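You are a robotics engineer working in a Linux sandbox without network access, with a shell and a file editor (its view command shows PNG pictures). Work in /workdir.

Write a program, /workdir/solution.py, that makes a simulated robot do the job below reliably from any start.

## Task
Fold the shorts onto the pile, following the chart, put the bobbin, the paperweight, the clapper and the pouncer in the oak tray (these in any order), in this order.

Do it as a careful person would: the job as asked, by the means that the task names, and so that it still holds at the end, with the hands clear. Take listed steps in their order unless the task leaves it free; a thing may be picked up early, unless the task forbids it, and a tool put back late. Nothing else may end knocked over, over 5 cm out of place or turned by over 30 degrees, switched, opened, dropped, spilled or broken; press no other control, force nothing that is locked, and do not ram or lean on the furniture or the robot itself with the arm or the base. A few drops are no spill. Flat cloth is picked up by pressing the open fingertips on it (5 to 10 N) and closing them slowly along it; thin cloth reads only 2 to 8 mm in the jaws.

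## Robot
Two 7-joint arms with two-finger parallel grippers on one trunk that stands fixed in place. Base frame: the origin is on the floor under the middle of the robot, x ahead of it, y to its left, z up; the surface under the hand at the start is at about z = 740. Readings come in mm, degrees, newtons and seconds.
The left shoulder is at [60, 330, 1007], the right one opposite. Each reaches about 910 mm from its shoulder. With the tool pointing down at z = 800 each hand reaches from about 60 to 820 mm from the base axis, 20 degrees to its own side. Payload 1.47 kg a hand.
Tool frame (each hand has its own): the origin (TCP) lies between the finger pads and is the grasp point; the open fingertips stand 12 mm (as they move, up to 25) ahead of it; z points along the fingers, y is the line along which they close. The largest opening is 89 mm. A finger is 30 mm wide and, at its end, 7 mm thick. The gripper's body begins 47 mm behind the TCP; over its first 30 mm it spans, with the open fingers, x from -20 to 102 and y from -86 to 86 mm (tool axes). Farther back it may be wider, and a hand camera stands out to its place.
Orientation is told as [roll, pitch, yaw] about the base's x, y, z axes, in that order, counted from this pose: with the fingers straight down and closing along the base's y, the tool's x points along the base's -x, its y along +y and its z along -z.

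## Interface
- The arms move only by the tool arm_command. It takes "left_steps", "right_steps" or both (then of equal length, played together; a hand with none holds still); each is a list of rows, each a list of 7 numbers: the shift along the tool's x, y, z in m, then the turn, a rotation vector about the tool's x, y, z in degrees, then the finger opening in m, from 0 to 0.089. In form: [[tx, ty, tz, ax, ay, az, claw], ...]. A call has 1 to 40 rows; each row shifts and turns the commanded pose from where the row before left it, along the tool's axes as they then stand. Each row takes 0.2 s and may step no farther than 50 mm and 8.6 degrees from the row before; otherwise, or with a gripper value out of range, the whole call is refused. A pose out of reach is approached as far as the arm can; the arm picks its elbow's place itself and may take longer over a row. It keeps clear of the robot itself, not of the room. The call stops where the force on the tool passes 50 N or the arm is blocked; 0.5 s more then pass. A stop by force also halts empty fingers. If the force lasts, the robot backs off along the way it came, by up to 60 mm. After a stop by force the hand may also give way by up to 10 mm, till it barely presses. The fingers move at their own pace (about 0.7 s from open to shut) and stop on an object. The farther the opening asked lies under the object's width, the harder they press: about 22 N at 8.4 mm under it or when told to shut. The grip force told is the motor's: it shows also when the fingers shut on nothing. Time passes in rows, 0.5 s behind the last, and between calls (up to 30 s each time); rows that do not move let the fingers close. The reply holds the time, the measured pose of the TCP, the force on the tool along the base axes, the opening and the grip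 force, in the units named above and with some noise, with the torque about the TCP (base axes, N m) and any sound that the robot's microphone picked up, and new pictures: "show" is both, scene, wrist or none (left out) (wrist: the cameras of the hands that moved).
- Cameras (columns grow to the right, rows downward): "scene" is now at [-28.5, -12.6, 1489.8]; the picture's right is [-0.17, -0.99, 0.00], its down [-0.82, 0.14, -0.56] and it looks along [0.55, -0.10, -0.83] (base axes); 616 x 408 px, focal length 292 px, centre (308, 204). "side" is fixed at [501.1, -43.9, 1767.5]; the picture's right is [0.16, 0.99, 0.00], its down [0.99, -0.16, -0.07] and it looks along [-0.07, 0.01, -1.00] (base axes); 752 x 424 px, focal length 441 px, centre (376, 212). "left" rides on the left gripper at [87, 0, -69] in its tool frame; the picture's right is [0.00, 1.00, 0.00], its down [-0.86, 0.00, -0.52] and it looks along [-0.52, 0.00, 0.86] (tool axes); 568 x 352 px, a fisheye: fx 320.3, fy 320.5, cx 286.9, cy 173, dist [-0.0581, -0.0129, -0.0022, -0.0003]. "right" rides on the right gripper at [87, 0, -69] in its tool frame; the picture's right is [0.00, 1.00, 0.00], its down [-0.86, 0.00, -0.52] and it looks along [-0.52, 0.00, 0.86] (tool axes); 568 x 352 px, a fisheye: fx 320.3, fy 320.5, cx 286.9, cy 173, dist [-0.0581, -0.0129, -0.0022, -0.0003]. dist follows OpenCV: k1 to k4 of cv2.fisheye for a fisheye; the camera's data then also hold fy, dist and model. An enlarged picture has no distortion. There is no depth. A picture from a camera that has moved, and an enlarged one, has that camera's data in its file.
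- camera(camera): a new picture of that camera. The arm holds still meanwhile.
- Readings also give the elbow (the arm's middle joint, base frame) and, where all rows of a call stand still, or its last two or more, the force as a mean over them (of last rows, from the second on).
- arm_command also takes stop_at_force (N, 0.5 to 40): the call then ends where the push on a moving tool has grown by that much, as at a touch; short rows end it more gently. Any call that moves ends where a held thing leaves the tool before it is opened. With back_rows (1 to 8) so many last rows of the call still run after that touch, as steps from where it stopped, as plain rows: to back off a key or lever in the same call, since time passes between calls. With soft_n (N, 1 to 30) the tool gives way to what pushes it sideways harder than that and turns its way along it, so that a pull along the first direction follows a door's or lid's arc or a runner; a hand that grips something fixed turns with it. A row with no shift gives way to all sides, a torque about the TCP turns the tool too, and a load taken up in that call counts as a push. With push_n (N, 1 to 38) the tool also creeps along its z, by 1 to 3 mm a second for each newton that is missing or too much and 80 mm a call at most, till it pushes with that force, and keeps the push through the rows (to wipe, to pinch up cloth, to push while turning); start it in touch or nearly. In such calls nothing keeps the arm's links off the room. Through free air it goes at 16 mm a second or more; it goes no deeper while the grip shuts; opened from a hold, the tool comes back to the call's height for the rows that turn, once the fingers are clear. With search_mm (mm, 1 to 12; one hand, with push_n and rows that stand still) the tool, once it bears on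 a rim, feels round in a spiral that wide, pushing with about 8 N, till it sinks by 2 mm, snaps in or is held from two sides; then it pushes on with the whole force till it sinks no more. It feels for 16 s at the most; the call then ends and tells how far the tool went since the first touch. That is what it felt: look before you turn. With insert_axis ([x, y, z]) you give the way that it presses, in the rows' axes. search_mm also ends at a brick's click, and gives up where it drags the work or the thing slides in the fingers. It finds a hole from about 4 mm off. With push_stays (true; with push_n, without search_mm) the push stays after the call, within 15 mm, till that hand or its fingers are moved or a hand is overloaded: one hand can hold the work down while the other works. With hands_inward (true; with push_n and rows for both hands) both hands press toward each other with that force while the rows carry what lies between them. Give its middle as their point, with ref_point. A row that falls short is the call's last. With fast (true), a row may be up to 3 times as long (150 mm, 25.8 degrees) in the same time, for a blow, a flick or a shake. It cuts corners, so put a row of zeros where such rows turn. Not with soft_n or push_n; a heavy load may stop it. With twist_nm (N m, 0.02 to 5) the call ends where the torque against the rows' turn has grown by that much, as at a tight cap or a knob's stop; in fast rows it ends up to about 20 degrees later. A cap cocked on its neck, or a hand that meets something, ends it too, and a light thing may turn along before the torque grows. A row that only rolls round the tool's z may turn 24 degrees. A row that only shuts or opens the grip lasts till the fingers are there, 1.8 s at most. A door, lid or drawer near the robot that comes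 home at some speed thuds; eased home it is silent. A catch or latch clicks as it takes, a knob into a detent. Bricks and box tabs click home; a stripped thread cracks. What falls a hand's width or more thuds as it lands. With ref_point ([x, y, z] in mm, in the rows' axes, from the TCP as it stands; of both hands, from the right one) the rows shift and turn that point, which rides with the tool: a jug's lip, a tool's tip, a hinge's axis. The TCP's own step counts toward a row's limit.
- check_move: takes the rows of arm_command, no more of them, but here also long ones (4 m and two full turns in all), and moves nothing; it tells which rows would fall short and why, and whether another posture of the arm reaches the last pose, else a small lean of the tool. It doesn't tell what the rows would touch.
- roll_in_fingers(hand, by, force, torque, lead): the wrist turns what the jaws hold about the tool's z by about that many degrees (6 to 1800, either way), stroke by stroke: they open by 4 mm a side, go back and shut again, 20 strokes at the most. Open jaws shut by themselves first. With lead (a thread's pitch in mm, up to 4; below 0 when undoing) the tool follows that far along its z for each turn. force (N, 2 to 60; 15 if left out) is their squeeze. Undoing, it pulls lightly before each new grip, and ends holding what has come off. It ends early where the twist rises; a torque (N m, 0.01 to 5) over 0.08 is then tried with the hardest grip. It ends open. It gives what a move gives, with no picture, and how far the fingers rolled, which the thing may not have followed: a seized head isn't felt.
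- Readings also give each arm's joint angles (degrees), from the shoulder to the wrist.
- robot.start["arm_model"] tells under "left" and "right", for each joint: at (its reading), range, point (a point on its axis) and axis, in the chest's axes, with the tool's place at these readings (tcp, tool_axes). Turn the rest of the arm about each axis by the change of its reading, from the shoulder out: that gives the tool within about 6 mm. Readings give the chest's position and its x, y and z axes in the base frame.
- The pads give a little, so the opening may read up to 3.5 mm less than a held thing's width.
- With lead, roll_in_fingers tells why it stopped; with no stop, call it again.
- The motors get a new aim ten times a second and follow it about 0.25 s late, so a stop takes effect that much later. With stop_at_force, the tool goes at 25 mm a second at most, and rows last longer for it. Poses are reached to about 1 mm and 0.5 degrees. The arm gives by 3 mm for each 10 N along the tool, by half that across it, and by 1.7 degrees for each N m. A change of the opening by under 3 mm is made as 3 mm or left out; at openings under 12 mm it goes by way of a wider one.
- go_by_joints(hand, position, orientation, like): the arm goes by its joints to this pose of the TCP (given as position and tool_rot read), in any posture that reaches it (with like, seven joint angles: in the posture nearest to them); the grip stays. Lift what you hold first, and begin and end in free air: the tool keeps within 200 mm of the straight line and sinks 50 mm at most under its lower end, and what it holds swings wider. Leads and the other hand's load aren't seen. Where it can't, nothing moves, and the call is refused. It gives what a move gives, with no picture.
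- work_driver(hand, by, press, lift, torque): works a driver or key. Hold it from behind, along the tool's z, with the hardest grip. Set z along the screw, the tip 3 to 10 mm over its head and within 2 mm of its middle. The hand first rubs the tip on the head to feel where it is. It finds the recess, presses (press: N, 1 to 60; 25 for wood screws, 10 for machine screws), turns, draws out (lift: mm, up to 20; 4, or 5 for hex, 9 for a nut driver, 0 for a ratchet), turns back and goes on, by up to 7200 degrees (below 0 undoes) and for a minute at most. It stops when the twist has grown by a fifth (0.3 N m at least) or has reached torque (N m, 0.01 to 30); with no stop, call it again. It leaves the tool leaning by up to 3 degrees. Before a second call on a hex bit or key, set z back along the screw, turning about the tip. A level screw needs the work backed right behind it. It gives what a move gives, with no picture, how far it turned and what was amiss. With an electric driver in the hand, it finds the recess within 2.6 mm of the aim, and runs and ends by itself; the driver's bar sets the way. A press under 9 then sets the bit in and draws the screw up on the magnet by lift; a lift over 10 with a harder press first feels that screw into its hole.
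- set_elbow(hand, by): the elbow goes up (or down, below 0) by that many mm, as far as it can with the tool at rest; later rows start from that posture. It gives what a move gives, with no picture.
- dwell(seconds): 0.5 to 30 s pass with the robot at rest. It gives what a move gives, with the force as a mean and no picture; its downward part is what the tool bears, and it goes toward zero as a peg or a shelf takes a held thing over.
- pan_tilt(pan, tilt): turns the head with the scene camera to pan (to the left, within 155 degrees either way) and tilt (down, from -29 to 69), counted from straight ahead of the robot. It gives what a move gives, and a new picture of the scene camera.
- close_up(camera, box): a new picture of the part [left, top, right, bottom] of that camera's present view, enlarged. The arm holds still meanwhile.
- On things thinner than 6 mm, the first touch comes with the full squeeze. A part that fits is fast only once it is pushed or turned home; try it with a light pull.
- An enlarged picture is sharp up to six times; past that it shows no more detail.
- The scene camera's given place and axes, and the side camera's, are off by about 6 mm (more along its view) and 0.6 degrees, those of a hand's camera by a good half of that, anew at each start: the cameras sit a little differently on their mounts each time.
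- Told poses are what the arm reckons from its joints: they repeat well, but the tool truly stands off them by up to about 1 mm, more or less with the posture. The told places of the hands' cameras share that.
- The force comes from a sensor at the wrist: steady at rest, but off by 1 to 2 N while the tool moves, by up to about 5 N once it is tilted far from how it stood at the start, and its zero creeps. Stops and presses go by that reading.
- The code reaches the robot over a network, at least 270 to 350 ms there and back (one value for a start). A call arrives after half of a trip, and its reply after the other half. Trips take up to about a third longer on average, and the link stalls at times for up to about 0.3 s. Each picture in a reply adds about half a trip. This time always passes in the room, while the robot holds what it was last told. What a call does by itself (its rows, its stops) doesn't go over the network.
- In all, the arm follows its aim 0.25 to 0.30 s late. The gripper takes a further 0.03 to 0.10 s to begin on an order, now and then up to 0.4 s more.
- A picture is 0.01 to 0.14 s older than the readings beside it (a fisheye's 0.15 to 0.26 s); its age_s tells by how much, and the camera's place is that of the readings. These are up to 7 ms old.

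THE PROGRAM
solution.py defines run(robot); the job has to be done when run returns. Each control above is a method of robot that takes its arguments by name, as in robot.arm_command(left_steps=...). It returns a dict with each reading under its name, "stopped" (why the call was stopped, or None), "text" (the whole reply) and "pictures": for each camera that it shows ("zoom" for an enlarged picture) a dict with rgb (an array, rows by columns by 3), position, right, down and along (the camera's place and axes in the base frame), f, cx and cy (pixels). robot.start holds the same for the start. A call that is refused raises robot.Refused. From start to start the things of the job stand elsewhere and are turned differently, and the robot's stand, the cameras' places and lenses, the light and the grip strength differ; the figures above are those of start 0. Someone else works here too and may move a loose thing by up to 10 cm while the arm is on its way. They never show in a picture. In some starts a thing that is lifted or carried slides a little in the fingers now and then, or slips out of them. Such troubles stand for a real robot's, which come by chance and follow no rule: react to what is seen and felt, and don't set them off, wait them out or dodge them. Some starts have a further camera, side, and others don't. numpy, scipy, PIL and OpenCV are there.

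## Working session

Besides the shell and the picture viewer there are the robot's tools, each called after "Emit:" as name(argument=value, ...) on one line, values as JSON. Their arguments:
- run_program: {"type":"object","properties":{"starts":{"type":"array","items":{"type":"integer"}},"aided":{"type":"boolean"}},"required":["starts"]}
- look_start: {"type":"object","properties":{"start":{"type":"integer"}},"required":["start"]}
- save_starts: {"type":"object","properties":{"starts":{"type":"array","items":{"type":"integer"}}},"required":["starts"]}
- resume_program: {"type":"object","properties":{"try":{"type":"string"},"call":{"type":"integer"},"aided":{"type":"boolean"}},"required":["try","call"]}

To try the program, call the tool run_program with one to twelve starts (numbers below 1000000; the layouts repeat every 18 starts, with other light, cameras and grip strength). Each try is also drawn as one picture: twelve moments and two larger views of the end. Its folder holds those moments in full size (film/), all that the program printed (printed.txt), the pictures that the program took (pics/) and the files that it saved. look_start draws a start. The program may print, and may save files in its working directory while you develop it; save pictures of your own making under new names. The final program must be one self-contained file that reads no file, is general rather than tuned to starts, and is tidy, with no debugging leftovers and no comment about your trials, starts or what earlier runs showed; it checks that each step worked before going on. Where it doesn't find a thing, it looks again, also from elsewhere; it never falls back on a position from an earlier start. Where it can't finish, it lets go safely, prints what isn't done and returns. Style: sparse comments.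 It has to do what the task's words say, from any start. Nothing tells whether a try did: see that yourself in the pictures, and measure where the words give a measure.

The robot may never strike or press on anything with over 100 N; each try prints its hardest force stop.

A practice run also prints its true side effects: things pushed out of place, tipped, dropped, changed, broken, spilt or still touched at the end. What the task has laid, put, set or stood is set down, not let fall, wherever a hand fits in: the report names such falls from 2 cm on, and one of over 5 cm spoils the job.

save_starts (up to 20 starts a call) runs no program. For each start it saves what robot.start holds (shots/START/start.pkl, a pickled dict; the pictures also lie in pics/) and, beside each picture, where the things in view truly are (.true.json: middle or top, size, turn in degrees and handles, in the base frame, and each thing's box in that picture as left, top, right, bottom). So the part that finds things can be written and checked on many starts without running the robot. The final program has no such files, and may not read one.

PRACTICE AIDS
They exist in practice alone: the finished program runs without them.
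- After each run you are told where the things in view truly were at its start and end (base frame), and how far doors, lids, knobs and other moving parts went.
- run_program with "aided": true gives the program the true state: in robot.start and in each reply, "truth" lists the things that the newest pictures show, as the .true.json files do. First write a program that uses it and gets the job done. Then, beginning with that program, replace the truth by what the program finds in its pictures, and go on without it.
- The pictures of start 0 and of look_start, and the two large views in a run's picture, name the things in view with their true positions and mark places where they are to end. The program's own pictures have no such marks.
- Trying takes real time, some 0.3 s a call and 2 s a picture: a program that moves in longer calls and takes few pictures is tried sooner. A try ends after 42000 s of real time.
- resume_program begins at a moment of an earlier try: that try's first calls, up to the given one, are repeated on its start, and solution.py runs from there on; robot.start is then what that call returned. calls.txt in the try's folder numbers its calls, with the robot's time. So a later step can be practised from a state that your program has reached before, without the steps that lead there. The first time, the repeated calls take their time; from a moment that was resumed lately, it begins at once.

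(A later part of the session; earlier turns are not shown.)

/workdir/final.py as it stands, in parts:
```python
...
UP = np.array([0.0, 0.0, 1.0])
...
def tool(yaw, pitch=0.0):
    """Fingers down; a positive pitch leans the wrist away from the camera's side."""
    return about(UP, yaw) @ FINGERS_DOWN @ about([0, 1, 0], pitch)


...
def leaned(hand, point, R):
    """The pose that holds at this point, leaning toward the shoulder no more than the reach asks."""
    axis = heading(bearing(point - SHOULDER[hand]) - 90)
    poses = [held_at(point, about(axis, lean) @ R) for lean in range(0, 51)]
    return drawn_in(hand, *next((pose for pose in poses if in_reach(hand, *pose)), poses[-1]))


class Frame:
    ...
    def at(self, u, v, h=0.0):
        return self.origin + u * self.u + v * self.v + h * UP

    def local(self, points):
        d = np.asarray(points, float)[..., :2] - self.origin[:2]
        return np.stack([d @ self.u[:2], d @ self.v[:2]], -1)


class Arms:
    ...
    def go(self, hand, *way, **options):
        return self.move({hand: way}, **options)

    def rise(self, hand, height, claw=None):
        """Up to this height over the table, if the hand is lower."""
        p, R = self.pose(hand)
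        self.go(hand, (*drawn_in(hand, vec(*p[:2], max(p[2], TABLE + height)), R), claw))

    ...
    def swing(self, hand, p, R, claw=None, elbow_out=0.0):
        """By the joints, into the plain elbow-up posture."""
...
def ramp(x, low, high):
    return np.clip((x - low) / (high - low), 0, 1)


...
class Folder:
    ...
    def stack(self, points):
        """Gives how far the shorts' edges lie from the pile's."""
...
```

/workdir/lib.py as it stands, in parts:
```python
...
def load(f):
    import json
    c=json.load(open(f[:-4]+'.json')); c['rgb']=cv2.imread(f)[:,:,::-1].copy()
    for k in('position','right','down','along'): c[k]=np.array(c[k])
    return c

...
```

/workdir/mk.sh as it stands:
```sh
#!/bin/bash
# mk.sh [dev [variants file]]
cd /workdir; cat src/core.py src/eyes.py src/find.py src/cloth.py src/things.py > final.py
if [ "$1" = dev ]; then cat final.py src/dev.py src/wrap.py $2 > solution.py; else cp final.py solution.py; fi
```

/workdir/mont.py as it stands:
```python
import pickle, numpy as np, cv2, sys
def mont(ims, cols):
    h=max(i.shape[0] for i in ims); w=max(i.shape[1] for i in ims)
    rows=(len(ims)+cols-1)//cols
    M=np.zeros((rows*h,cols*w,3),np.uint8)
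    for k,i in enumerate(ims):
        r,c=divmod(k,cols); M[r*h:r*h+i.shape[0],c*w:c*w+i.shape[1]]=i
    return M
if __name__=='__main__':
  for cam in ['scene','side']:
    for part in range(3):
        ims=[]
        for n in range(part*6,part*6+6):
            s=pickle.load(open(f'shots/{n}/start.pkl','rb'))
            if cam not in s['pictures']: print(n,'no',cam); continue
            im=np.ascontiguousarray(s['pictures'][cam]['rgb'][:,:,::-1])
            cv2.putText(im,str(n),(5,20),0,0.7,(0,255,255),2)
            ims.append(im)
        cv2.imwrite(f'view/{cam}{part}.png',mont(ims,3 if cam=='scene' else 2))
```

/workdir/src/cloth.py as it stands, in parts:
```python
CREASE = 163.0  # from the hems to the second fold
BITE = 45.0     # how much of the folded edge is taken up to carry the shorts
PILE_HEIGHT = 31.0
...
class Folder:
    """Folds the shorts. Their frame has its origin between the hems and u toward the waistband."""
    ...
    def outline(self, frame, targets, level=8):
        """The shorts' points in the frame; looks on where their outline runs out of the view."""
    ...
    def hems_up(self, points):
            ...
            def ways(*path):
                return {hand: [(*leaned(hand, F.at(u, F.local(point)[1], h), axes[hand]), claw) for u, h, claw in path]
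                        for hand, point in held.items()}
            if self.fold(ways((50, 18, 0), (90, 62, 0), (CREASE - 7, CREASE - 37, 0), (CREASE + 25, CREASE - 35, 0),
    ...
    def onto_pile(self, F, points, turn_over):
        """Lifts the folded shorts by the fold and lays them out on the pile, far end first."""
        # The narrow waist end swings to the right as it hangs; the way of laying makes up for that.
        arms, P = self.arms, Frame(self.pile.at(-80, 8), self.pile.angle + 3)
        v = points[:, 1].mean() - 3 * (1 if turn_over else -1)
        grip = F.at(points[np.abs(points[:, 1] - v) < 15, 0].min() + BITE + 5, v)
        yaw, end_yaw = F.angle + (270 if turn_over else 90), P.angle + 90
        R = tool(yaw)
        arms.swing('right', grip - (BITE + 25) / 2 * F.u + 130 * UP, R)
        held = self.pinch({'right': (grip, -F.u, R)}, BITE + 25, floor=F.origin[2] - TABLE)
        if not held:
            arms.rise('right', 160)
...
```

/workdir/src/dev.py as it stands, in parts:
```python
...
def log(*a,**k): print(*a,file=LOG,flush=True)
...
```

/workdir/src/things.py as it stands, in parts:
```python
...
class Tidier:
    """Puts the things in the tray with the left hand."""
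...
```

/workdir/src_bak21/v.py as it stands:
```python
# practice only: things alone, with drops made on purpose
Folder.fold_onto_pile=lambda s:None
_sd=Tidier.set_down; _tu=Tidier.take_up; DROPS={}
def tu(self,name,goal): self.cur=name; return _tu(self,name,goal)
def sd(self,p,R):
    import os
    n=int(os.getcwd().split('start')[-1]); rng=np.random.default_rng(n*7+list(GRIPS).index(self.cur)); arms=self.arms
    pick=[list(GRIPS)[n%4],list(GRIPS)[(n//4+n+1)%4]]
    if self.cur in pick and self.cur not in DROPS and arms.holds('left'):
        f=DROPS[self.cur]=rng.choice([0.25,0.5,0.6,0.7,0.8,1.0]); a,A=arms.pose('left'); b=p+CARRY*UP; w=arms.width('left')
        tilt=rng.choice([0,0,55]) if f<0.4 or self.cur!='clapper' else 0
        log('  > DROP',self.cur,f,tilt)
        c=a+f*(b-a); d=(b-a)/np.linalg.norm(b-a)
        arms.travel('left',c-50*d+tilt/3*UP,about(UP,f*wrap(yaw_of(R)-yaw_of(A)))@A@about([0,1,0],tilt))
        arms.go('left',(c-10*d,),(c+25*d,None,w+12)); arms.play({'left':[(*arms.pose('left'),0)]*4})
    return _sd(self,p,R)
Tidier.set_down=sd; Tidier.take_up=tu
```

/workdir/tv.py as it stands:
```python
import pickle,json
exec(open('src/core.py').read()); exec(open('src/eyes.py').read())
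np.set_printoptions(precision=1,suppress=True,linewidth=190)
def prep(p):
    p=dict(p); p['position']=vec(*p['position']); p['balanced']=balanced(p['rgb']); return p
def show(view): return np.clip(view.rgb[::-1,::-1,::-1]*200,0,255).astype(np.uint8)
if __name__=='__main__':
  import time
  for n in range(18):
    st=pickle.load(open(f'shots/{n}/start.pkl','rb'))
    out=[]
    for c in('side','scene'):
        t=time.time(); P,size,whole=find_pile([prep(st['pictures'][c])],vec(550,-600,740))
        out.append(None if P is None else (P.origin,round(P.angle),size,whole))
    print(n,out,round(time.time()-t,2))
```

```bash
cd /workdir; cat fin.py; python3 fin.py 023; for d in runs/023_start*; do echo $d $(grep -c pull_clear $d/log.txt) $(grep "> stack" $d/log.txt) $(grep "set_down" $d/log.txt | awk '{print substr($3,1,1)}' | tr -d '\n'); done
```

```text
import sys,glob,re
from ov import *
exec(open('src/cloth.py').read().split('class Folder')[0])
# final top views: python3 fin.py RUN [n n n]
run=sys.argv[1]; ims=[]
for n in sys.argv[2:] or sorted((d.split('start')[-1] for d in glob.glob(f'runs/{run}_start*')),key=int):
    d=f'runs/{run}_start{n}'; L=open(d+'/log.txt').read().split('\n')
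    ks=[int(l.split()[0][1:]) for l in L if ' right truth' in l]
    i=max(k for k,l in enumerate(L) if '> outline' in l); j=max(k for k,l in enumerate(L[:i]) if ' arm_c' in l and ' w=8' not in l)
    ks=[int(l.split()[0][1:]) for l in L[j:i] if ' right truth' in l]
    T=sorted([t for t in pickle.load(open(sorted(glob.glob(d+'/v*_right.pkl'))[0],'rb'))['truth'] if 'grey' in t['name']],key=lambda t:-t['centre'][2])[0]
    PP=[pic(f'{d}/v{k:03d}_right.pkl') for k in ks]; ps=[p for p,_ in PP]; t=[t for t in PP[-1][1]['truth'] if t['name']=='blue shorts'][0]
    U=Frame(vec(*T['centre'][:2],740),T['yaw']+90); v=TopView(ps,U,160,42)
    im=np.clip(v.rgb[::-1,::-1,::-1]**0.75*300,0,255).astype(np.uint8).copy()
    cv2.rectangle(im,(160-121,160-110),(160+121,160+110),(0,0,255),1)
    c=U.local(t['own_corners']+[t['neck']])
    for u,w in c: cv2.circle(im,(int(160-w),int(160-u)),3,(0,255,255),1)
    cv2.putText(im,f"{n} z{t['top_z']:.0f}",(3,14),0,0.5,(0,0,200),1); ims.append(im)
    pts=blue_outline(ps,U,38)[0]; f2=[l for l in L if '> outline' in l][-2].split('[')
    print(n,L[0][4:].replace("'",''),pts.min(0),pts.max(0),np.ptp(pts,axis=0),t['top_z'],'f2',f2[1][:-2].split(),f2[2][:-2].split())
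cv2.imwrite('view/s.png',mont(ims,4))
26 None [-109.  -99.] [113. 118.] [222. 217.] 816.0 f2 ['173.', '10.'] ['363.', '232.']
30 None [-114. -100.] [107. 123.] [221. 223.] 805.0 f2 ['170.', '11.'] ['364.', '241.']
31 None [-106. -105.] [121. 123.] [227. 228.] 809.0 f2 ['176.', '10.'] ['367.', '248.']
32 None [-108. -103.] [111. 126.] [219. 229.] 807.0 f2 ['179.', '16.'] ['361.', '248.']
34 None [-117. -100.] [ 99. 132.] [216. 232.] 811.0 f2 ['173.', '6.'] ['361.', '249.']
35 None [-113. -108.] [112. 119.] [225. 227.] 809.0 f2 ['180.', '6.'] ['362.', '244.']
40 None [-118. -105.] [ 92. 120.] [210. 225.] 804.0 f2 ['179.', '15.'] ['361.', '240.']
54 None [-115. -110.] [104. 113.] [219. 223.] 806.0 f2 ['174.', '6.'] ['363.', '244.']
55 None [-114. -103.] [100. 122.] [214. 225.] 810.0 f2 ['178.', '6.'] ['363.', '241.']
56 None [-117. -104.] [ 95. 113.] [212. 217.] 814.0 f2 ['177.', '6.'] ['362.', '230.']
57 None [-121. -118.] [106. 103.] [227. 221.] 818.0 f2 ['177.', '3.'] ['359.', '238.']
59 None [-118. -106.] [ 95. 125.] [213. 231.] 809.0 f2 ['180.', '6.'] ['364.', '238.']
runs/023_start26 0 > stack 18.0 TTTT
runs/023_start30 0 > stack 15.0 TTTT
runs/023_start31 0 > stack 12.0 TTTT
runs/023_start32 0 > stack 14.0 FTTTT
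runs/023_start34 0 > stack 18.0 TTTT
runs/023_start35 0 > stack 11.0 TTTT
runs/023_start40 0 > stack 20.0 TTTT
runs/023_start54 0 > stack 12.0 TTFTT
runs/023_start55 0 > stack 17.0 TTTT
runs/023_start56 0 > stack 16.0 TTTT
runs/023_start57 0 > stack 24.0 TTTT
runs/023_start59 0 > stack 17.0 TTTT
```

View /workdir/view/s.png

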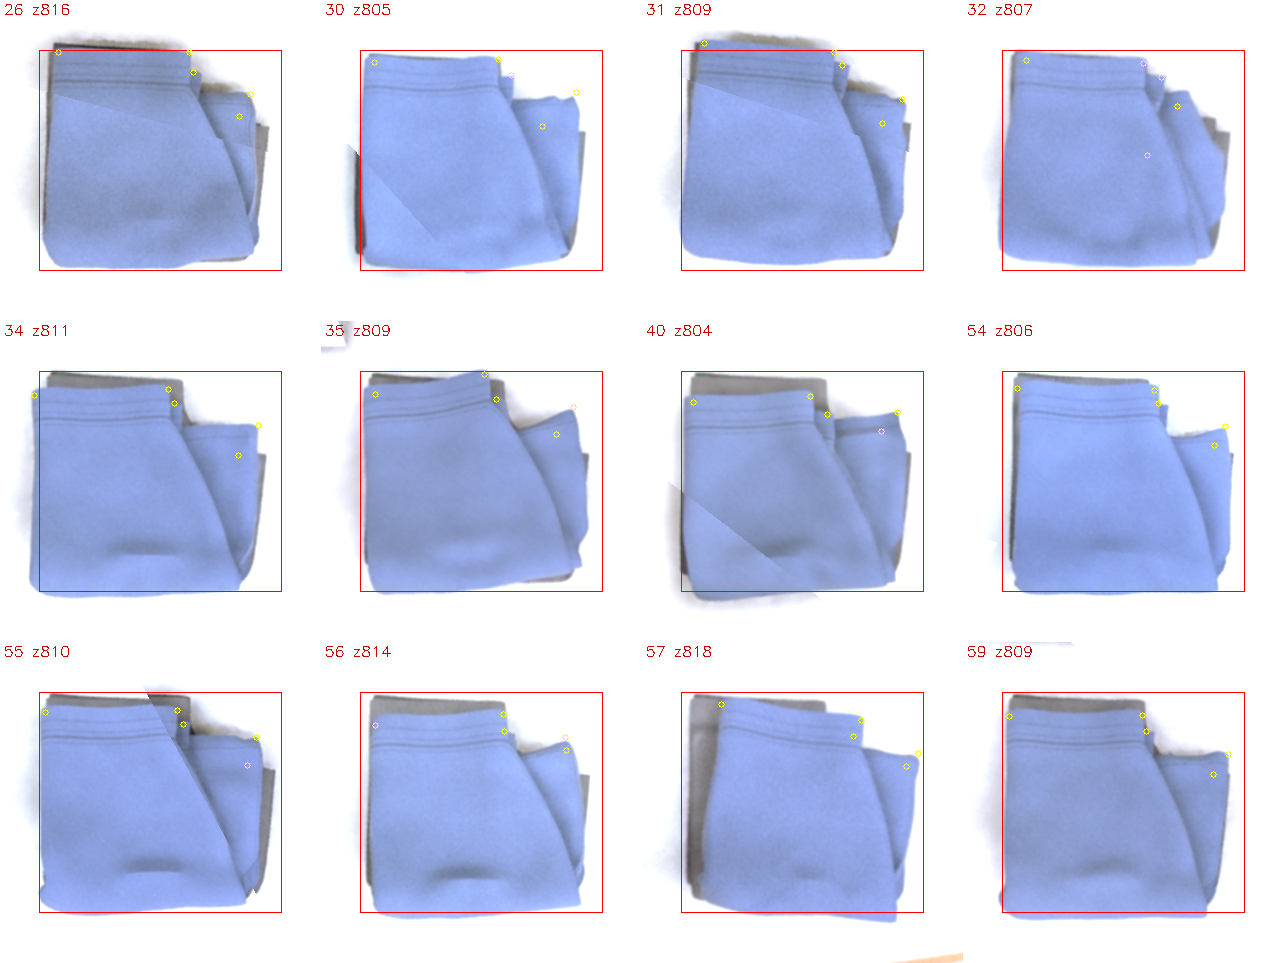

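```bash
cd /workdir && cat ov.py | head -40; python3 - <<'EOF'
import pickle,glob,numpy as np
f=sorted(glob.glob('runs/023_start26/v*_right.pkl'))
r=pickle.load(open(f[-1],'rb'))
for t in r['truth']:
    if 'shorts' in t['name']: print(t)
r=pickle.load(open(f[0],'rb'))
for t in r['truth']:
    if 'shorts' in t['name']: print(t)
EOF
grep "truth\|> " runs/023_start26/log.txt | grep -v "left truth" | cut -c1-200 | head -30
```

```text
import sys,glob
from tv import *
from mont import mont
def pic(f):
    r=pickle.load(open(f,'rb')); c=f.split('_')[-1][:-4]; p=prep(r['pictures'][c])
    if c in HANDS:
        R=Rotation.from_euler('xyz',r[c+'_tool_rot'],degrees=True).as_matrix()@FINGERS_DOWN
        if r[c+'_grip_width']>88:
            e,k=mount_error(p,vec(*r[c+'_position']),R); p['position']=p['position']+R@e
    return p,r
def panel(fs,half=220,centre=None,h=8,zoom=1.5,ang=0):
    P=[pic(f) for f in fs]; t=[t for t in P[-1][1].get('truth',[]) if t['name']=='blue shorts']
    c=vec(*(centre if centre is not None else t[0]['centre'][:2]),740)
    v=TopView([p for p,_ in P],Frame(c,ang),half,h); im=np.clip(v.rgb[::-1,::-1,::-1]**0.8*235,0,255).astype(np.uint8)
    im=cv2.resize(im,None,fx=zoom,fy=zoom,interpolation=cv2.INTER_CUBIC)
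    for q in (t[0]['own_corners']+[t[0]['neck']] if t else []):
        u,w=v.frame.local(q); cv2.circle(im,(int((half-w)*zoom),int((half-u)*zoom)),3,(0,0,255),1)
    return im
if __name__=='__main__':
    ims=[panel([glob.glob(f'runs/{a.split(":")[0]}/v{int(k):03d}_*.pkl')[0] for k in a.split(':')[1].split('+')],zoom=2) for a in sys.argv[1:]]
    cv2.imwrite('view/s.png',mont(ims,min(len(ims),3)))
{'name': 'blue shorts', 'centre': [560.0, -609.0, 782.0], 'corners': [[461.0, -523.0, 783.0], [491.0, -724.0, 782.0], [638.0, -711.0, 769.0], [675.0, -516.0, 784.0]], 'top_z': 816.0, 'own_corners': [[615.0, -701.0, 772.0], [638.0, -711.0, 769.0], [658.0, -653.0, 772.0], [677.0, -649.0, 789.0]], 'lies_open': 0.3, 'neck': [673.0, -518.0, 775.0]}
{'name': 'folded grey shorts', 'centre': [569.0, -623.0, 763.0], 'size': [242.0, 219.0, 15.0], 'yaw': -88.0, 'tilt': 0, 'foot_top_z': [755.0, 771.0]}
{'name': 'folded grey shorts', 'centre': [565.0, -623.0, 747.0], 'size': [242.0, 219.0, 15.0], 'yaw': -91.0, 'tilt': 0, 'foot_top_z': [737.0, 757.0]}
{'name': 'blue shorts', 'centre': [534.0, -250.0, 743.0], 'corners': [[353.0, -10.0, 748.0], [353.0, -490.0, 748.0], [717.0, -397.0, 748.0], [716.0, -105.0, 752.0]], 'top_z': 759.0, 'own_corners': [[353.0, -10.0, 748.0], [353.0, -490.0, 748.0], [717.0, -397.0, 748.0], [716.0, -105.0, 752.0]], 'lies_open': 1.0, 'neck': [717.0, -250.0, 742.0]}
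{'name': 'folded grey shorts', 'centre': [569.0, -623.0, 763.0], 'size': [242.0, 219.0, 15.0], 'yaw': -88.0, 'tilt': 0, 'foot_top_z': [755.0, 771.0]}
{'name': 'folded grey shorts', 'centre': [565.0, -623.0, 747.0], 'size': [242.0, 219.0, 15.0], 'yaw': -91.0, 'tilt': 0, 'foot_top_z': [737.0, 757.0]}
#3 scene truth [534,-250,743] [[353,-10,748],[353,-490,748],[717,-397,748],[716,-105,752]] [717,-250,742] 759
#5 right truth [534,-250,743] [[353,-10,748],[353,-490,748],[717,-397,748],[716,-105,752]] [717,-250,742] 759
#7 right truth [534,-250,743] [[353,-10,748],[353,-490,748],[717,-397,748],[716,-105,752]] [717,-250,742] 759
  > find_pile [ 567.9 -618.   771. ] -0.0 [[569.0, -623.0, 763.0], -88.0]
#8 scene truth [534,-250,743] [[353,-10,748],[353,-490,748],[717,-397,748],[716,-105,752]] [717,-250,742] 759
#10 right truth [534,-250,743] [[353,-10,748],[353,-490,748],[717,-397,748],[716,-105,752]] [717,-250,742] 759
#12 right truth [534,-250,743] [[353,-10,748],[353,-490,748],[717,-397,748],[716,-105,752]] [717,-250,742] 759
#14 right truth [534,-250,743] [[353,-10,748],[353,-490,748],[717,-397,748],[716,-105,752]] [717,-250,742] 759
  > outline [  10. -252.] [372. 226.] [179.8 -12.9] 140028 [[10, 226], [10, -251], [372, 133], [372, -160]] 0.0
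  > measure [ 353.  -249.5  740. ] [  0.  238.5 146.5 362. ]
#22 right truth [534,-233,745] [[353,-9,746],[344,-377,746],[704,-398,745],[716,-105,751]] [717,-250,742] 780
#24 right truth [534,-233,745] [[353,-9,746],[344,-377,746],[704,-398,745],[716,-105,751]] [717,-250,742] 780
#26 right truth [534,-233,745] [[353,-9,746],[344,-377,746],[704,-398,745],[716,-105,751]] [717,-250,742] 780
  > outline [  -8. -160.] [362. 240.] [175.4  30. ] 122990 [[0, 240], [-8, -128], [362, 146], [351, -147]] -1.3
#38 right truth [535,-139,746] [[353,-8,742],[354,-27,755],[709,-112,768],[716,-100,748]] [718,-239,754] 768
#40 right truth [535,-139,746] [[353,-8,742],[354,-27,755],[709,-112,768],[716,-100,748]] [718,-239,754] 768
  > outline [-3. 10.] [370. 239.] [169.1 112.2] 67915 [[-3, 239], [1, 31], [361, 149], [370, 10]] -4.6
#55 right truth [617,-138,751] [[667,-33,782],[686,-45,774],[710,-108,763],[715,-100,748]] [717,-239,754] 783
#57 right truth [617,-138,751] [[667,-33,782],[686,-45,774],[710,-108,763],[715,-100,748]] [717,-239,754] 783
  > outline [173.  10.] [363. 232.] [264.1 117. ] 38545 [[175, 219], [176, 11], [332, 225], [363, 11]] 0.3
#59 right truth [617,-138,751] [[667,-33,782],[686,-45,774],[710,-108,763],[715,-100,748]] [717,-239,754] 783
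  > find_pile [ 569.6 -620.   771. ] 1.0 [[569.0, -623.0, 763.0], -88.0]
#68 right truth [560,-609,782] [[615,-701,772],[638,-711,769],[658,-653,772],[677,-649,789]] [673,-518,775] 816
#70 right truth [560,-609,782] [[615,-701,772],[638,-711,769],[658,-653,772],[677,-649,789]] [673,-518,775] 816
  > outline [-110. -103.] [111. 113.] [-4.6 10.8] 42304 [[-109, 112], [-96, -102], [110, 104], [68, -97]] 0.0
  > stack 18.0
  > free_spot clapper [-52.  -0.]
  > set_down True
  > move_to_tray clapper ['clapper']
  > free_spot pouncer [ 54. -41.]
```

```bash
cd /workdir && cat > tc.py <<'EOF'
import sys,glob,pickle,numpy as np
np.set_printoptions(precision=0,suppress=True,linewidth=200)
run=sys.argv[1]
def loc(p,o,a):
    d=np.array(p,float)[...,:2]-o[:2]; a=np.radians(a); return np.stack([d@[np.cos(a),np.sin(a)],d@[-np.sin(a),np.cos(a)]],-1)
for d in sorted(glob.glob(f'runs/{run}_start*')):
    S=[];
    for f in sorted(glob.glob(d+'/v*_right.pkl')):
        r=pickle.load(open(f,'rb'))
        for t in r['truth']:
            if t['name']=='blue shorts' and (not S or t['centre']!=S[-1]['centre']): S.append(t)
            if 'grey' in t['name'] and t['centre'][2]>755 and len(S)<=1: G=t
    o=np.mean(S[0]['own_corners'][:2],0); P=np.array(G['centre']); a=G['yaw']+90
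    f1=[t for t in S if t['lies_open']>0.42][-1]; f2=[t for t in S if t['centre'][1]>-400][-1]; e=S[-1]
    I=lambda x:str(np.round(x).astype(int).tolist()).replace(', ',',')
    c=loc(e['corners'],P,a); h=loc(e['own_corners'],P,a); allp=np.r_[c,h]
    print(d[-2:],'f1',I(loc(f1['own_corners'][:2],o,0)),'f2',I(loc(f2['own_corners'][:2],o,0)),'end',I(c),'hem',I(h[:2]),'size',I(np.ptp(allp,axis=0)),'mid',I((allp.min(0)+allp.max(0))/2),G['size'][:2])
EOF
python3 tc.py 023; python3 tc.py 015
```

```text
26 f1 [[0,242],[1,223]] f2 [[314,217],[333,205]] end [[-104,104],[-81,-98],[66,-90],[110,103]] hem [[43,-80],[66,-90]] size [214,202] mid [3,3] [242.0, 219.0]
30 f1 [[1,243],[4,248]] f2 [[320,237],[348,242]] end [[-88,-90],[67,-96],[99,113],[-103,112]] hem [[33,-62],[67,-96]] size [204,209] mid [-1,9] [242.0, 219.0]
31 f1 [[1,242],[5,242]] f2 [[307,224],[335,240]] end [[-93,114],[-88,-87],[60,-100],[117,101]] hem [[36,-81],[60,-100]] size [211,214] mid [12,7] [242.0, 219.0]
32 f1 [[2,246],[4,244]] f2 [[328,238],[358,243]] end [[-94,112],[-92,-88],[68,-65],[102,105]] hem [[4,-25],[54,-55]] size [196,201] mid [4,12] [242.0, 219.0]
34 f1 [[1,246],[12,247]] f2 [[322,234],[344,249]] end [[-112,114],[-95,-90],[56,-98],[86,126]] hem [[25,-79],[56,-98]] size [204,224] mid [-10,14] [242.0, 219.0]
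35 f1 [[2,246],[3,235]] f2 [[328,237],[351,248]] end [[-110,103],[-82,-95],[74,-93],[90,117]] hem [[46,-76],[74,-93]] size [217,212] mid [-2,11] [242.0, 219.0]
40 f1 [[1,246],[1,240]] f2 [[312,239],[360,238]] end [[-98,-88],[69,-95],[80,117],[-117,106]] hem [[49,-79],[69,-95]] size [201,212] mid [-16,11] [242.0, 219.0]
54 f1 [[1,242],[4,240]] f2 [[318,222],[339,237]] end [[-106,-89],[55,-102],[94,104],[-111,100]] hem [[35,-91],[55,-102]] size [205,206] mid [-8,1] [242.0, 219.0]
55 f1 [[0,248],[0,237]] f2 [[328,243],[353,239]] end [[-106,107],[-100,-82],[65,-96],[90,117]] hem [[37,-88],[65,-96]] size [198,213] mid [-7,10] [242.0, 219.0]
56 f1 [[1,242],[2,225]] f2 [[318,214],[355,224]] end [[-104,100],[-97,-94],[62,-91],[80,109]] hem [[52,-86],[65,-85]] size [192,203] mid [-8,7] [242.0, 219.0]
57 f1 [[0,245],[12,235]] f2 [[328,239],[352,239]] end [[-116,-90],[49,-117],[98,80],[-96,100]] hem [[36,-105],[49,-117]] size [214,217] mid [-9,-8] [242.0, 219.0]
59 f1 [[0,242],[14,239]] f2 [[327,235],[351,242]] end [[-114,109],[-112,-79],[48,-106],[86,115]] hem [[27,-91],[48,-106]] size [201,220] mid [-14,5] [242.0, 219.0]
18 f1 [[1,244],[8,231]] f2 [[312,214],[334,223]] end [[-83,-97],[59,-105],[109,105],[-100,102]] hem [[43,-80],[59,-105]] size [211,210] mid [5,0] [242.0, 219.0]
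19 f1 [[1,246],[10,215]] f2 [[325,240],[338,218]] end [[-77,125],[-103,-90],[54,-95],[113,104]] hem [[42,-93],[61,-85]] size [216,220] mid [5,15] [242.0, 219.0]
20 f1 [[0,246],[-1,247]] f2 [[321,210],[370,229]] end [[-96,-78],[67,-105],[111,100],[-83,109]] hem [[29,-64],[67,-105]] size [208,213] mid [8,2] [242.0, 219.0]
21 f1 [[0,244],[0,242]] f2 [[336,236],[356,242]] end [[-100,-80],[71,-97],[111,99],[-86,112]] hem [[36,-70],[69,-98]] size [211,210] mid [6,7] [242.0, 219.0]
22 f1 [[3,248],[7,264]] f2 [[330,234],[350,264]] end [[-57,-65],[150,1],[123,195],[-53,176]] hem [[36,18],[-58,171]] size [208,260] mid [46,65] [242.0, 219.0]
23 f1 [[0,242],[6,241]] f2 [[335,233],[354,242]] end [[-107,-80],[58,-106],[114,89],[-87,110]] hem [[40,-94],[53,-109]] size [221,219] mid [3,0] [242.0, 219.0]
24 f1 [[0,242],[4,239]] f2 [[323,230],[343,240]] end [[-91,103],[-94,-84],[68,-95],[122,100]] hem [[39,-63],[64,-89]] size [217,198] mid [14,4] [242.0, 219.0]
25 f1 [[0,242],[3,234]] f2 [[330,234],[353,234]] end [[-96,-77],[78,-85],[114,107],[-95,112]] hem [[39,-85],[78,-85]] size [210,197] mid [9,14] [242.0, 219.0]
27 f1 [[2,247],[1,238]] f2 [[339,232],[367,233]] end [[-92,102],[-101,-83],[60,-106],[106,99]] hem [[29,-55],[60,-106]] size [207,208] mid [2,-2] [242.0, 219.0]
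28 f1 [[0,244],[0,238]] f2 [[324,235],[355,241]] end [[-91,105],[-98,-81],[68,-101],[112,100]] hem [[35,-89],[65,-103]] size [211,207] mid [7,1] [242.0, 219.0]
29 f1 [[3,247],[3,246]] f2 [[295,222],[341,246]] end [[-95,-81],[61,-86],[127,81],[-83,114]] hem [[31,-64],[31,-72]] size [222,200] mid [16,14] [242.0, 219.0]
33 f1 [[0,245],[7,226]] f2 [[322,231],[347,224]] end [[-94,-95],[55,-102],[108,101],[-97,105]] hem [[23,-92],[55,-102]] size [205,208] mid [5,1] [242.0, 219.0]
```

```bash
cd /workdir && ls runs/023_start57/film; python3 - <<'EOF'
import cv2,glob
from mont import mont
ims=[]
for n in (26,57,56,34):
    f=sorted(glob.glob(f'runs/023_start{n}/v*_right.png'))[-2]
    ims.append(cv2.imread(f))
cv2.imwrite('view/m.png',mont(ims,2))
EOF
```

```text
00_0s.png
01_13s.png
02_30s.png
03_52s.png
04_70s.png
05_90s.png
06_117s.png
07_145s.png
08_177s.png
09_209s.png
10_247s.png
11_287s.png
```

View /workdir/view/m.png

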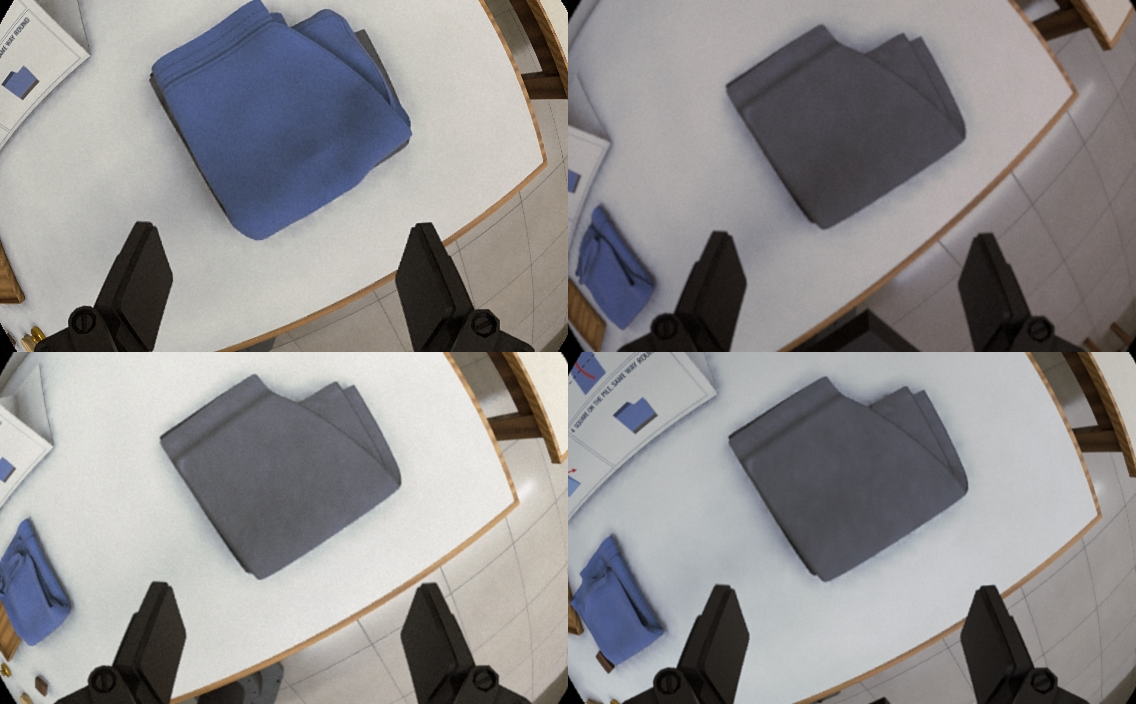

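```bash
cd /workdir && cp src/v.py src/vdrop.py && python3 - <<'EOF'
s=open('src/cloth.py').read()
def rep(a,b):
    global s
    assert s.count(a)==1,a
    s=s.replace(a,b)
rep("BITE = 45.0 ","FLARE = 16.0    # how far the hems are drawn outward as they go up\nBITE = 45.0 ")
rep('''                return {hand: [(*leaned(hand, F.at(u, F.local(point)[1], h), axes[hand]), claw) for u, h, claw in path]
                        for hand, point in held.items()}''','''                return {hand: [(*leaned(hand, F.at(u, F.local(point)[1] + FLARE * ramp(u, 90, end - 40), h), axes[hand]), claw)
                               for u, h, claw in path] for hand, point in held.items()}''')
rep("self.pile.at(-80, 8)","self.pile.at(-76, 8)")
open('src/cloth.py','w').write(s)
open('src/v.py','w').write('''# practice only: cloth alone, with a pat
Tidier.put_in_tray=lambda s:None
_fop=Folder.fold_onto_pile
def fop(self):
    _fop(self); arms,P=self.arms,self.pile
    R=tool(P.angle+180)
    for k,(u,v) in enumerate(((-68,50),(-68,0),(-68,-45))):
        p,Q=leaned('right',P.at(u,v,60),R)
        if k==0: arms.swing('right',p+60*UP,Q,30)
        arms.go('right',(p,Q)); arms.go('right',(p-62*UP,),stop_at_force=6); arms.go('right',(p,))
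    arms.rise('right',160); log('PAT'); self.outline(P,[(0,0)])
Folder.fold_onto_pile=fop
''')
EOF
./mk.sh dev src/empty.py; python3 tf.py 0 4 2>&1 | tail -5; ./mk.sh dev src/v.py
```

```text
0 [ 303. -200.] t 306 calls 140 gap 149 39 y 371 28 J7 157 [] 
4 [ 403. -250.] t 309 calls 141 gap 143 26 y 353 64 J7 152 [] 
```

Emit:
run_program(starts=[26,56,57,32,40,61,64,65], aided=true)

```text
start 26: the program ran to its end; ended at 180 s after 91 calls; force stops 0; side effects: none; picture: runs/024_start26/film.png
truly, at the start (base frame, mm): blue shorts middle [534.0, -250.0, 743.0], its own corners (two of the hem, then the upper outer ends) [[353.0, -10.0, 748.0], [353.0, -490.0, 748.0], [717.0, -397.0, 748.0], [716.0, -105.0, 752.0]], the middle of its top edge [717.0, -250.0, 742.0], 100% lying open; bobbin middle [368.0, 228.0, 760.0], turned -150.0 degrees; hem tray top [629.0, 81.0, 744.0], turned -102.0 degrees; paperweight middle [459.0, 57.0, 758.0], turned -20.0 degrees; clapper middle [413.0, 150.0, 756.0], turned 168.0 degrees; pouncer middle [472.0, 281.0, 753.0], turned 14.0 degrees; oak tray middle [629.0, 81.0, 752.0], turned -102.0 degrees
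truly, at the end (base frame, mm): blue shorts middle [566.0, -604.0, 781.0], its own corners (two of the hem, then the upper outer ends) [[613.0, -707.0, 772.0], [648.0, -718.0, 772.0], [673.0, -642.0, 771.0], [684.0, -626.0, 788.0]], the middle of its top edge [669.0, -501.0, 772.0], 32% lying open; bobbin middle [368.0, 228.0, 760.0], turned -150.0 degrees; hem tray top [629.0, 81.0, 744.0], turned -102.0 degrees; paperweight middle [459.0, 57.0, 758.0], turned -20.0 degrees; clapper middle [413.0, 150.0, 756.0], turned 168.0 degrees; pouncer middle [472.0, 281.0, 753.0], turned 14.0 degrees; oak tray middle [629.0, 81.0, 752.0], turned -102.0 degrees; folded grey shorts middle [569.0, -623.0, 763.0], turned -88.0 degrees; folded grey shorts middle [565.0, -623.0, 747.0], turned -91.0 degrees

start 56: the program ran to its end; ended at 181 s after 89 calls; force stops 0; side effects: none; picture: runs/024_start56/film.png
truly, at the start (base frame, mm): blue shorts middle [584.0, -250.0, 743.0], its own corners (two of the hem, then the upper outer ends) [[403.0, -10.0, 748.0], [403.0, -490.0, 748.0], [767.0, -397.0, 748.0], [766.0, -105.0, 752.0]], the middle of its top edge [767.0, -250.0, 742.0], 100% lying open; bobbin middle [426.0, 171.0, 760.0], turned 2.0 degrees; hem tray top [678.0, 69.0, 744.0], turned -83.0 degrees; paperweight middle [584.0, 249.0, 758.0], turned 89.0 degrees; clapper middle [453.0, 265.0, 756.0], turned 145.0 degrees; pouncer middle [501.0, 56.0, 753.0], turned 24.0 degrees; oak tray middle [678.0, 69.0, 752.0], turned -83.0 degrees
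truly, at the end (base frame, mm): blue shorts middle [587.0, -650.0, 782.0], its own corners (two of the hem, then the upper outer ends) [[649.0, -734.0, 772.0], [673.0, -763.0, 768.0], [683.0, -682.0, 772.0], [699.0, -679.0, 785.0]], the middle of its top edge [688.0, -543.0, 777.0], 31% lying open; bobbin middle [426.0, 171.0, 760.0], turned 2.0 degrees; hem tray top [678.0, 70.0, 744.0], turned -83.0 degrees; paperweight middle [584.0, 249.0, 758.0], turned 89.0 degrees; clapper middle [453.0, 265.0, 756.0], turned 145.0 degrees; pouncer middle [501.0, 56.0, 753.0], turned 24.0 degrees; oak tray middle [678.0, 70.0, 752.0], turned -83.0 degrees

start 57: the program ran to its end; ended at 183 s after 89 calls; force stops 0; side effects: none; picture: runs/024_start57/film.png
truly, at the start (base frame, mm): blue shorts middle [434.0, -250.0, 743.0], its own corners (two of the hem, then the upper outer ends) [[253.0, -10.0, 748.0], [253.0, -490.0, 748.0], [617.0, -398.0, 748.0], [616.0, -105.0, 752.0]], the middle of its top edge [617.0, -250.0, 742.0], 100% lying open; bobbin middle [378.0, 143.0, 760.0], turned 88.0 degrees; hem tray top [540.0, 141.0, 744.0], turned -84.0 degrees; paperweight middle [282.0, 30.0, 758.0], turned 72.0 degrees; clapper middle [318.0, 250.0, 756.0], turned 100.0 degrees; pouncer middle [386.0, 30.0, 753.0], turned -114.0 degrees; oak tray middle [540.0, 141.0, 752.0], turned -84.0 degrees; folding chart middle [747.0, -139.0, 873.0], turned -89.0 degrees
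truly, at the end (base frame, mm): blue shorts middle [409.0, -644.0, 782.0], its own corners (two of the hem, then the upper outer ends) [[456.0, -756.0, 772.0], [466.0, -768.0, 758.0], [495.0, -686.0, 772.0], [520.0, -681.0, 787.0]], the middle of its top edge [513.0, -554.0, 772.0], 31% lying open; bobbin middle [378.0, 143.0, 760.0], turned 88.0 degrees; hem tray top [540.0, 141.0, 744.0], turned -84.0 degrees; paperweight middle [281.0, 34.0, 758.0], turned 70.0 degrees; clapper middle [318.0, 250.0, 756.0], turned 100.0 degrees; pouncer middle [386.0, 30.0, 753.0], turned -114.0 degrees; oak tray middle [540.0, 141.0, 752.0], turned -84.0 degrees; folding chart middle [747.0, -139.0, 873.0], turned -89.0 degrees; folded grey shorts middle [414.0, -662.0, 763.0], turned -99.0 degrees; folded grey shorts middle [413.0, -652.0, 747.0], turned -101.0 degrees

start 32: the program ran to its end; ended at 174 s after 83 calls; force stops 0; side effects: none; picture: runs/024_start32/film.png
truly, at the start (base frame, mm): blue shorts middle [534.0, -250.0, 743.0], its own corners (two of the hem, then the upper outer ends) [[353.0, -10.0, 748.0], [353.0, -490.0, 748.0], [717.0, -398.0, 748.0], [716.0, -105.0, 752.0]], the middle of its top edge [717.0, -250.0, 742.0], 100% lying open; bobbin middle [480.0, 61.0, 760.0], turned -96.0 degrees; hem tray top [725.0, 102.0, 744.0], turned -107.0 degrees; paperweight middle [358.0, 253.0, 758.0], turned 132.0 degrees; clapper middle [459.0, 148.0, 756.0], turned -2.0 degrees; pouncer middle [582.0, 20.0, 753.0], turned -110.0 degrees; oak tray middle [725.0, 102.0, 752.0], turned -107.0 degrees
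truly, at the end (base frame, mm): blue shorts middle [604.0, -638.0, 781.0], its own corners (two of the hem, then the upper outer ends) [[639.0, -717.0, 772.0], [682.0, -719.0, 772.0], [709.0, -680.0, 775.0], [715.0, -661.0, 790.0]], the middle of its top edge [707.0, -541.0, 772.0], 31% lying open; bobbin middle [480.0, 61.0, 760.0], turned -96.0 degrees; hem tray top [725.0, 102.0, 744.0], turned -107.0 degrees; paperweight middle [358.0, 253.0, 758.0], turned 132.0 degrees; clapper middle [459.0, 148.0, 756.0], turned -2.0 degrees; pouncer middle [582.0, 20.0, 753.0], turned -110.0 degrees; oak tray middle [725.0, 102.0, 752.0], turned -107.0 degrees

start 40: the program ran to its end; ended at 184 s after 86 calls; force stops 0; side effects: none; picture: runs/024_start40/film.png
truly, at the start (base frame, mm): blue shorts middle [584.0, -250.0, 743.0], its own corners (two of the hem, then the upper outer ends) [[403.0, -10.0, 748.0], [403.0, -490.0, 748.0], [767.0, -397.0, 748.0], [766.0, -105.0, 752.0]], the middle of its top edge [767.0, -250.0, 742.0], 100% lying open; bobbin middle [463.0, 47.0, 760.0], turned -86.0 degrees; hem tray top [742.0, 126.0, 744.0], turned -79.0 degrees; paperweight middle [511.0, 117.0, 758.0], turned 116.0 degrees; clapper middle [550.0, 228.0, 756.0], turned -106.0 degrees; pouncer middle [555.0, 22.0, 753.0], turned -65.0 degrees
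truly, at the end (base frame, mm): blue shorts middle [705.0, -649.0, 783.0], its own corners (two of the hem, then the upper outer ends) [[724.0, -748.0, 779.0], [746.0, -769.0, 788.0], [755.0, -730.0, 772.0], [791.0, -731.0, 784.0]], the middle of its top edge [839.0, -623.0, 772.0], 29% lying open; bobbin middle [463.0, 47.0, 760.0], turned -86.0 degrees; hem tray top [742.0, 126.0, 744.0], turned -79.0 degrees; paperweight middle [511.0, 117.0, 758.0], turned 116.0 degrees; clapper middle [550.0, 228.0, 756.0], turned -106.0 degrees; pouncer middle [555.0, 22.0, 753.0], turned -65.0 degrees; oak tray middle [742.0, 126.0, 752.0], turned -79.0 degrees

start 61: the program ran to its end; ended at 169 s after 81 calls; force stops 0; side effects: none; picture: runs/024_start61/film.png
truly, at the start (base frame, mm): blue shorts middle [584.0, -250.0, 743.0], its own corners (two of the hem, then the upper outer ends) [[403.0, -10.0, 748.0], [403.0, -490.0, 748.0], [767.0, -398.0, 748.0], [766.0, -105.0, 752.0]], the middle of its top edge [767.0, -250.0, 742.0], 100% lying open; bobbin middle [444.0, 203.0, 760.0], turned -3.0 degrees; hem tray top [727.0, 126.0, 744.0], turned -64.0 degrees; paperweight middle [532.0, 128.0, 758.0], turned -161.0 degrees; clapper middle [434.0, 72.0, 756.0], turned 127.0 degrees; pouncer middle [544.0, 266.0, 753.0], turned 119.0 degrees; oak tray middle [727.0, 126.0, 752.0], turned -64.0 degrees
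truly, at the end (base frame, mm): blue shorts middle [599.0, -641.0, 781.0], its own corners (two of the hem, then the upper outer ends) [[643.0, -734.0, 772.0], [679.0, -750.0, 777.0], [699.0, -689.0, 772.0], [715.0, -677.0, 789.0]], the middle of its top edge [712.0, -553.0, 772.0], 31% lying open; bobbin middle [444.0, 203.0, 760.0], turned -3.0 degrees; hem tray top [727.0, 126.0, 744.0], turned -64.0 degrees; paperweight middle [532.0, 128.0, 758.0], turned -161.0 degrees; clapper middle [434.0, 72.0, 756.0], turned 127.0 degrees; pouncer middle [544.0, 266.0, 753.0], turned 119.0 degrees; oak tray middle [727.0, 126.0, 752.0], turned -64.0 degrees

start 64: the program ran to its end; ended at 184 s after 91 calls; force stops 0; side effects: none; picture: runs/024_start64/film.png
truly, at the start (base frame, mm): blue shorts middle [434.0, -250.0, 743.0], its own corners (two of the hem, then the upper outer ends) [[253.0, -10.0, 748.0], [253.0, -490.0, 748.0], [617.0, -398.0, 748.0], [616.0, -105.0, 752.0]], the middle of its top edge [617.0, -250.0, 742.0], 100% lying open; bobbin middle [292.0, 184.0, 760.0], turned -69.0 degrees; hem tray top [528.0, 114.0, 744.0], turned -84.0 degrees; paperweight middle [375.0, 146.0, 758.0], turned 171.0 degrees; clapper middle [282.0, 78.0, 756.0], turned 121.0 degrees; pouncer middle [390.0, 65.0, 753.0], turned -93.0 degrees; oak tray middle [528.0, 114.0, 752.0], turned -84.0 degrees; folding chart middle [731.0, -186.0, 873.0], turned -89.0 degrees
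truly, at the end (base frame, mm): blue shorts middle [395.0, -652.0, 780.0], its own corners (two of the hem, then the upper outer ends) [[441.0, -747.0, 773.0], [472.0, -766.0, 770.0], [506.0, -685.0, 771.0], [513.0, -681.0, 788.0]], the middle of its top edge [500.0, -547.0, 775.0], 32% lying open; bobbin middle [292.0, 184.0, 760.0], turned -69.0 degrees; hem tray top [528.0, 114.0, 744.0], turned -84.0 degrees; paperweight middle [375.0, 146.0, 758.0], turned 171.0 degrees; clapper middle [282.0, 78.0, 756.0], turned 121.0 degrees; pouncer middle [390.0, 65.0, 753.0], turned -93.0 degrees; oak tray middle [528.0, 114.0, 752.0], turned -84.0 degrees; folding chart middle [731.0, -186.0, 873.0], turned -89.0 degrees; folded grey shorts middle [400.0, -672.0, 763.0], turned -87.0 degrees; folded grey shorts middle [396.0, -674.0, 747.0], turned -90.0 degrees

start 65: the program ran to its end; ended at 161 s after 82 calls; force stops 0; side effects: none; picture: runs/024_start65/film.png
truly, at the start (base frame, mm): blue shorts middle [534.0, -250.0, 743.0], its own corners (two of the hem, then the upper outer ends) [[353.0, -10.0, 748.0], [353.0, -490.0, 748.0], [717.0, -397.0, 748.0], [716.0, -105.0, 752.0]], the middle of its top edge [717.0, -250.0, 742.0], 100% lying open; bobbin middle [508.0, 251.0, 760.0], turned 10.0 degrees; hem tray top [650.0, 84.0, 744.0], turned -105.0 degrees; paperweight middle [501.0, 153.0, 758.0], turned 173.0 degrees; clapper middle [395.0, 170.0, 756.0], turned 23.0 degrees; pouncer middle [391.0, 16.0, 753.0], turned -95.0 degrees; oak tray middle [650.0, 84.0, 752.0], turned -105.0 degrees; folding chart middle [881.0, -237.0, 873.0], turned -88.0 degrees
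truly, at the end (base frame, mm): blue shorts middle [534.0, -230.0, 745.0], its own corners (two of the hem, then the upper outer ends) [[353.0, -9.0, 746.0], [337.0, -389.0, 742.0], [702.0, -398.0, 746.0], [716.0, -105.0, 751.0]], the middle of its top edge [717.0, -250.0, 742.0], 93% lying open; bobbin middle [508.0, 251.0, 760.0], turned 10.0 degrees; hem tray top [650.0, 84.0, 744.0], turned -105.0 degrees; paperweight middle [501.0, 153.0, 758.0], turned 173.0 degrees; clapper middle [395.0, 170.0, 756.0], turned 23.0 degrees; pouncer middle [391.0, 16.0, 753.0], turned -95.0 degrees; oak tray middle [650.0, 84.0, 752.0], turned -105.0 degrees; folded grey shorts middle [545.0, -664.0, 763.0], turned -92.0 degrees; folded grey shorts middle [540.0, -661.0, 747.0], turned -95.0 degrees
# 28 None ['left hand out of reach, approached as far as the arm can']
# 29 None ['left hand out of reach, approached as far as the arm can']
# 42 None ['left hand out of reach, approached as far as the arm can']
# 43 None ['left hand out of reach, approached as far as the arm can']
# 56 None ['left hand out of reach, approached as far as the arm can']
# 57 None ['left hand out of reach, approached as far as the arm can']
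# 70 None ['left hand out of reach, approached as far as the arm can']
# 71 None ['left hand out of reach, approached as far as the arm can']
Stopped, because one leg does not lie on the other. Not done: folding the shorts onto the pile, putting the clapper in the tray, putting the pouncer in the tray, putting the paperweight in the tray, putting the bobbin in the tray.
```

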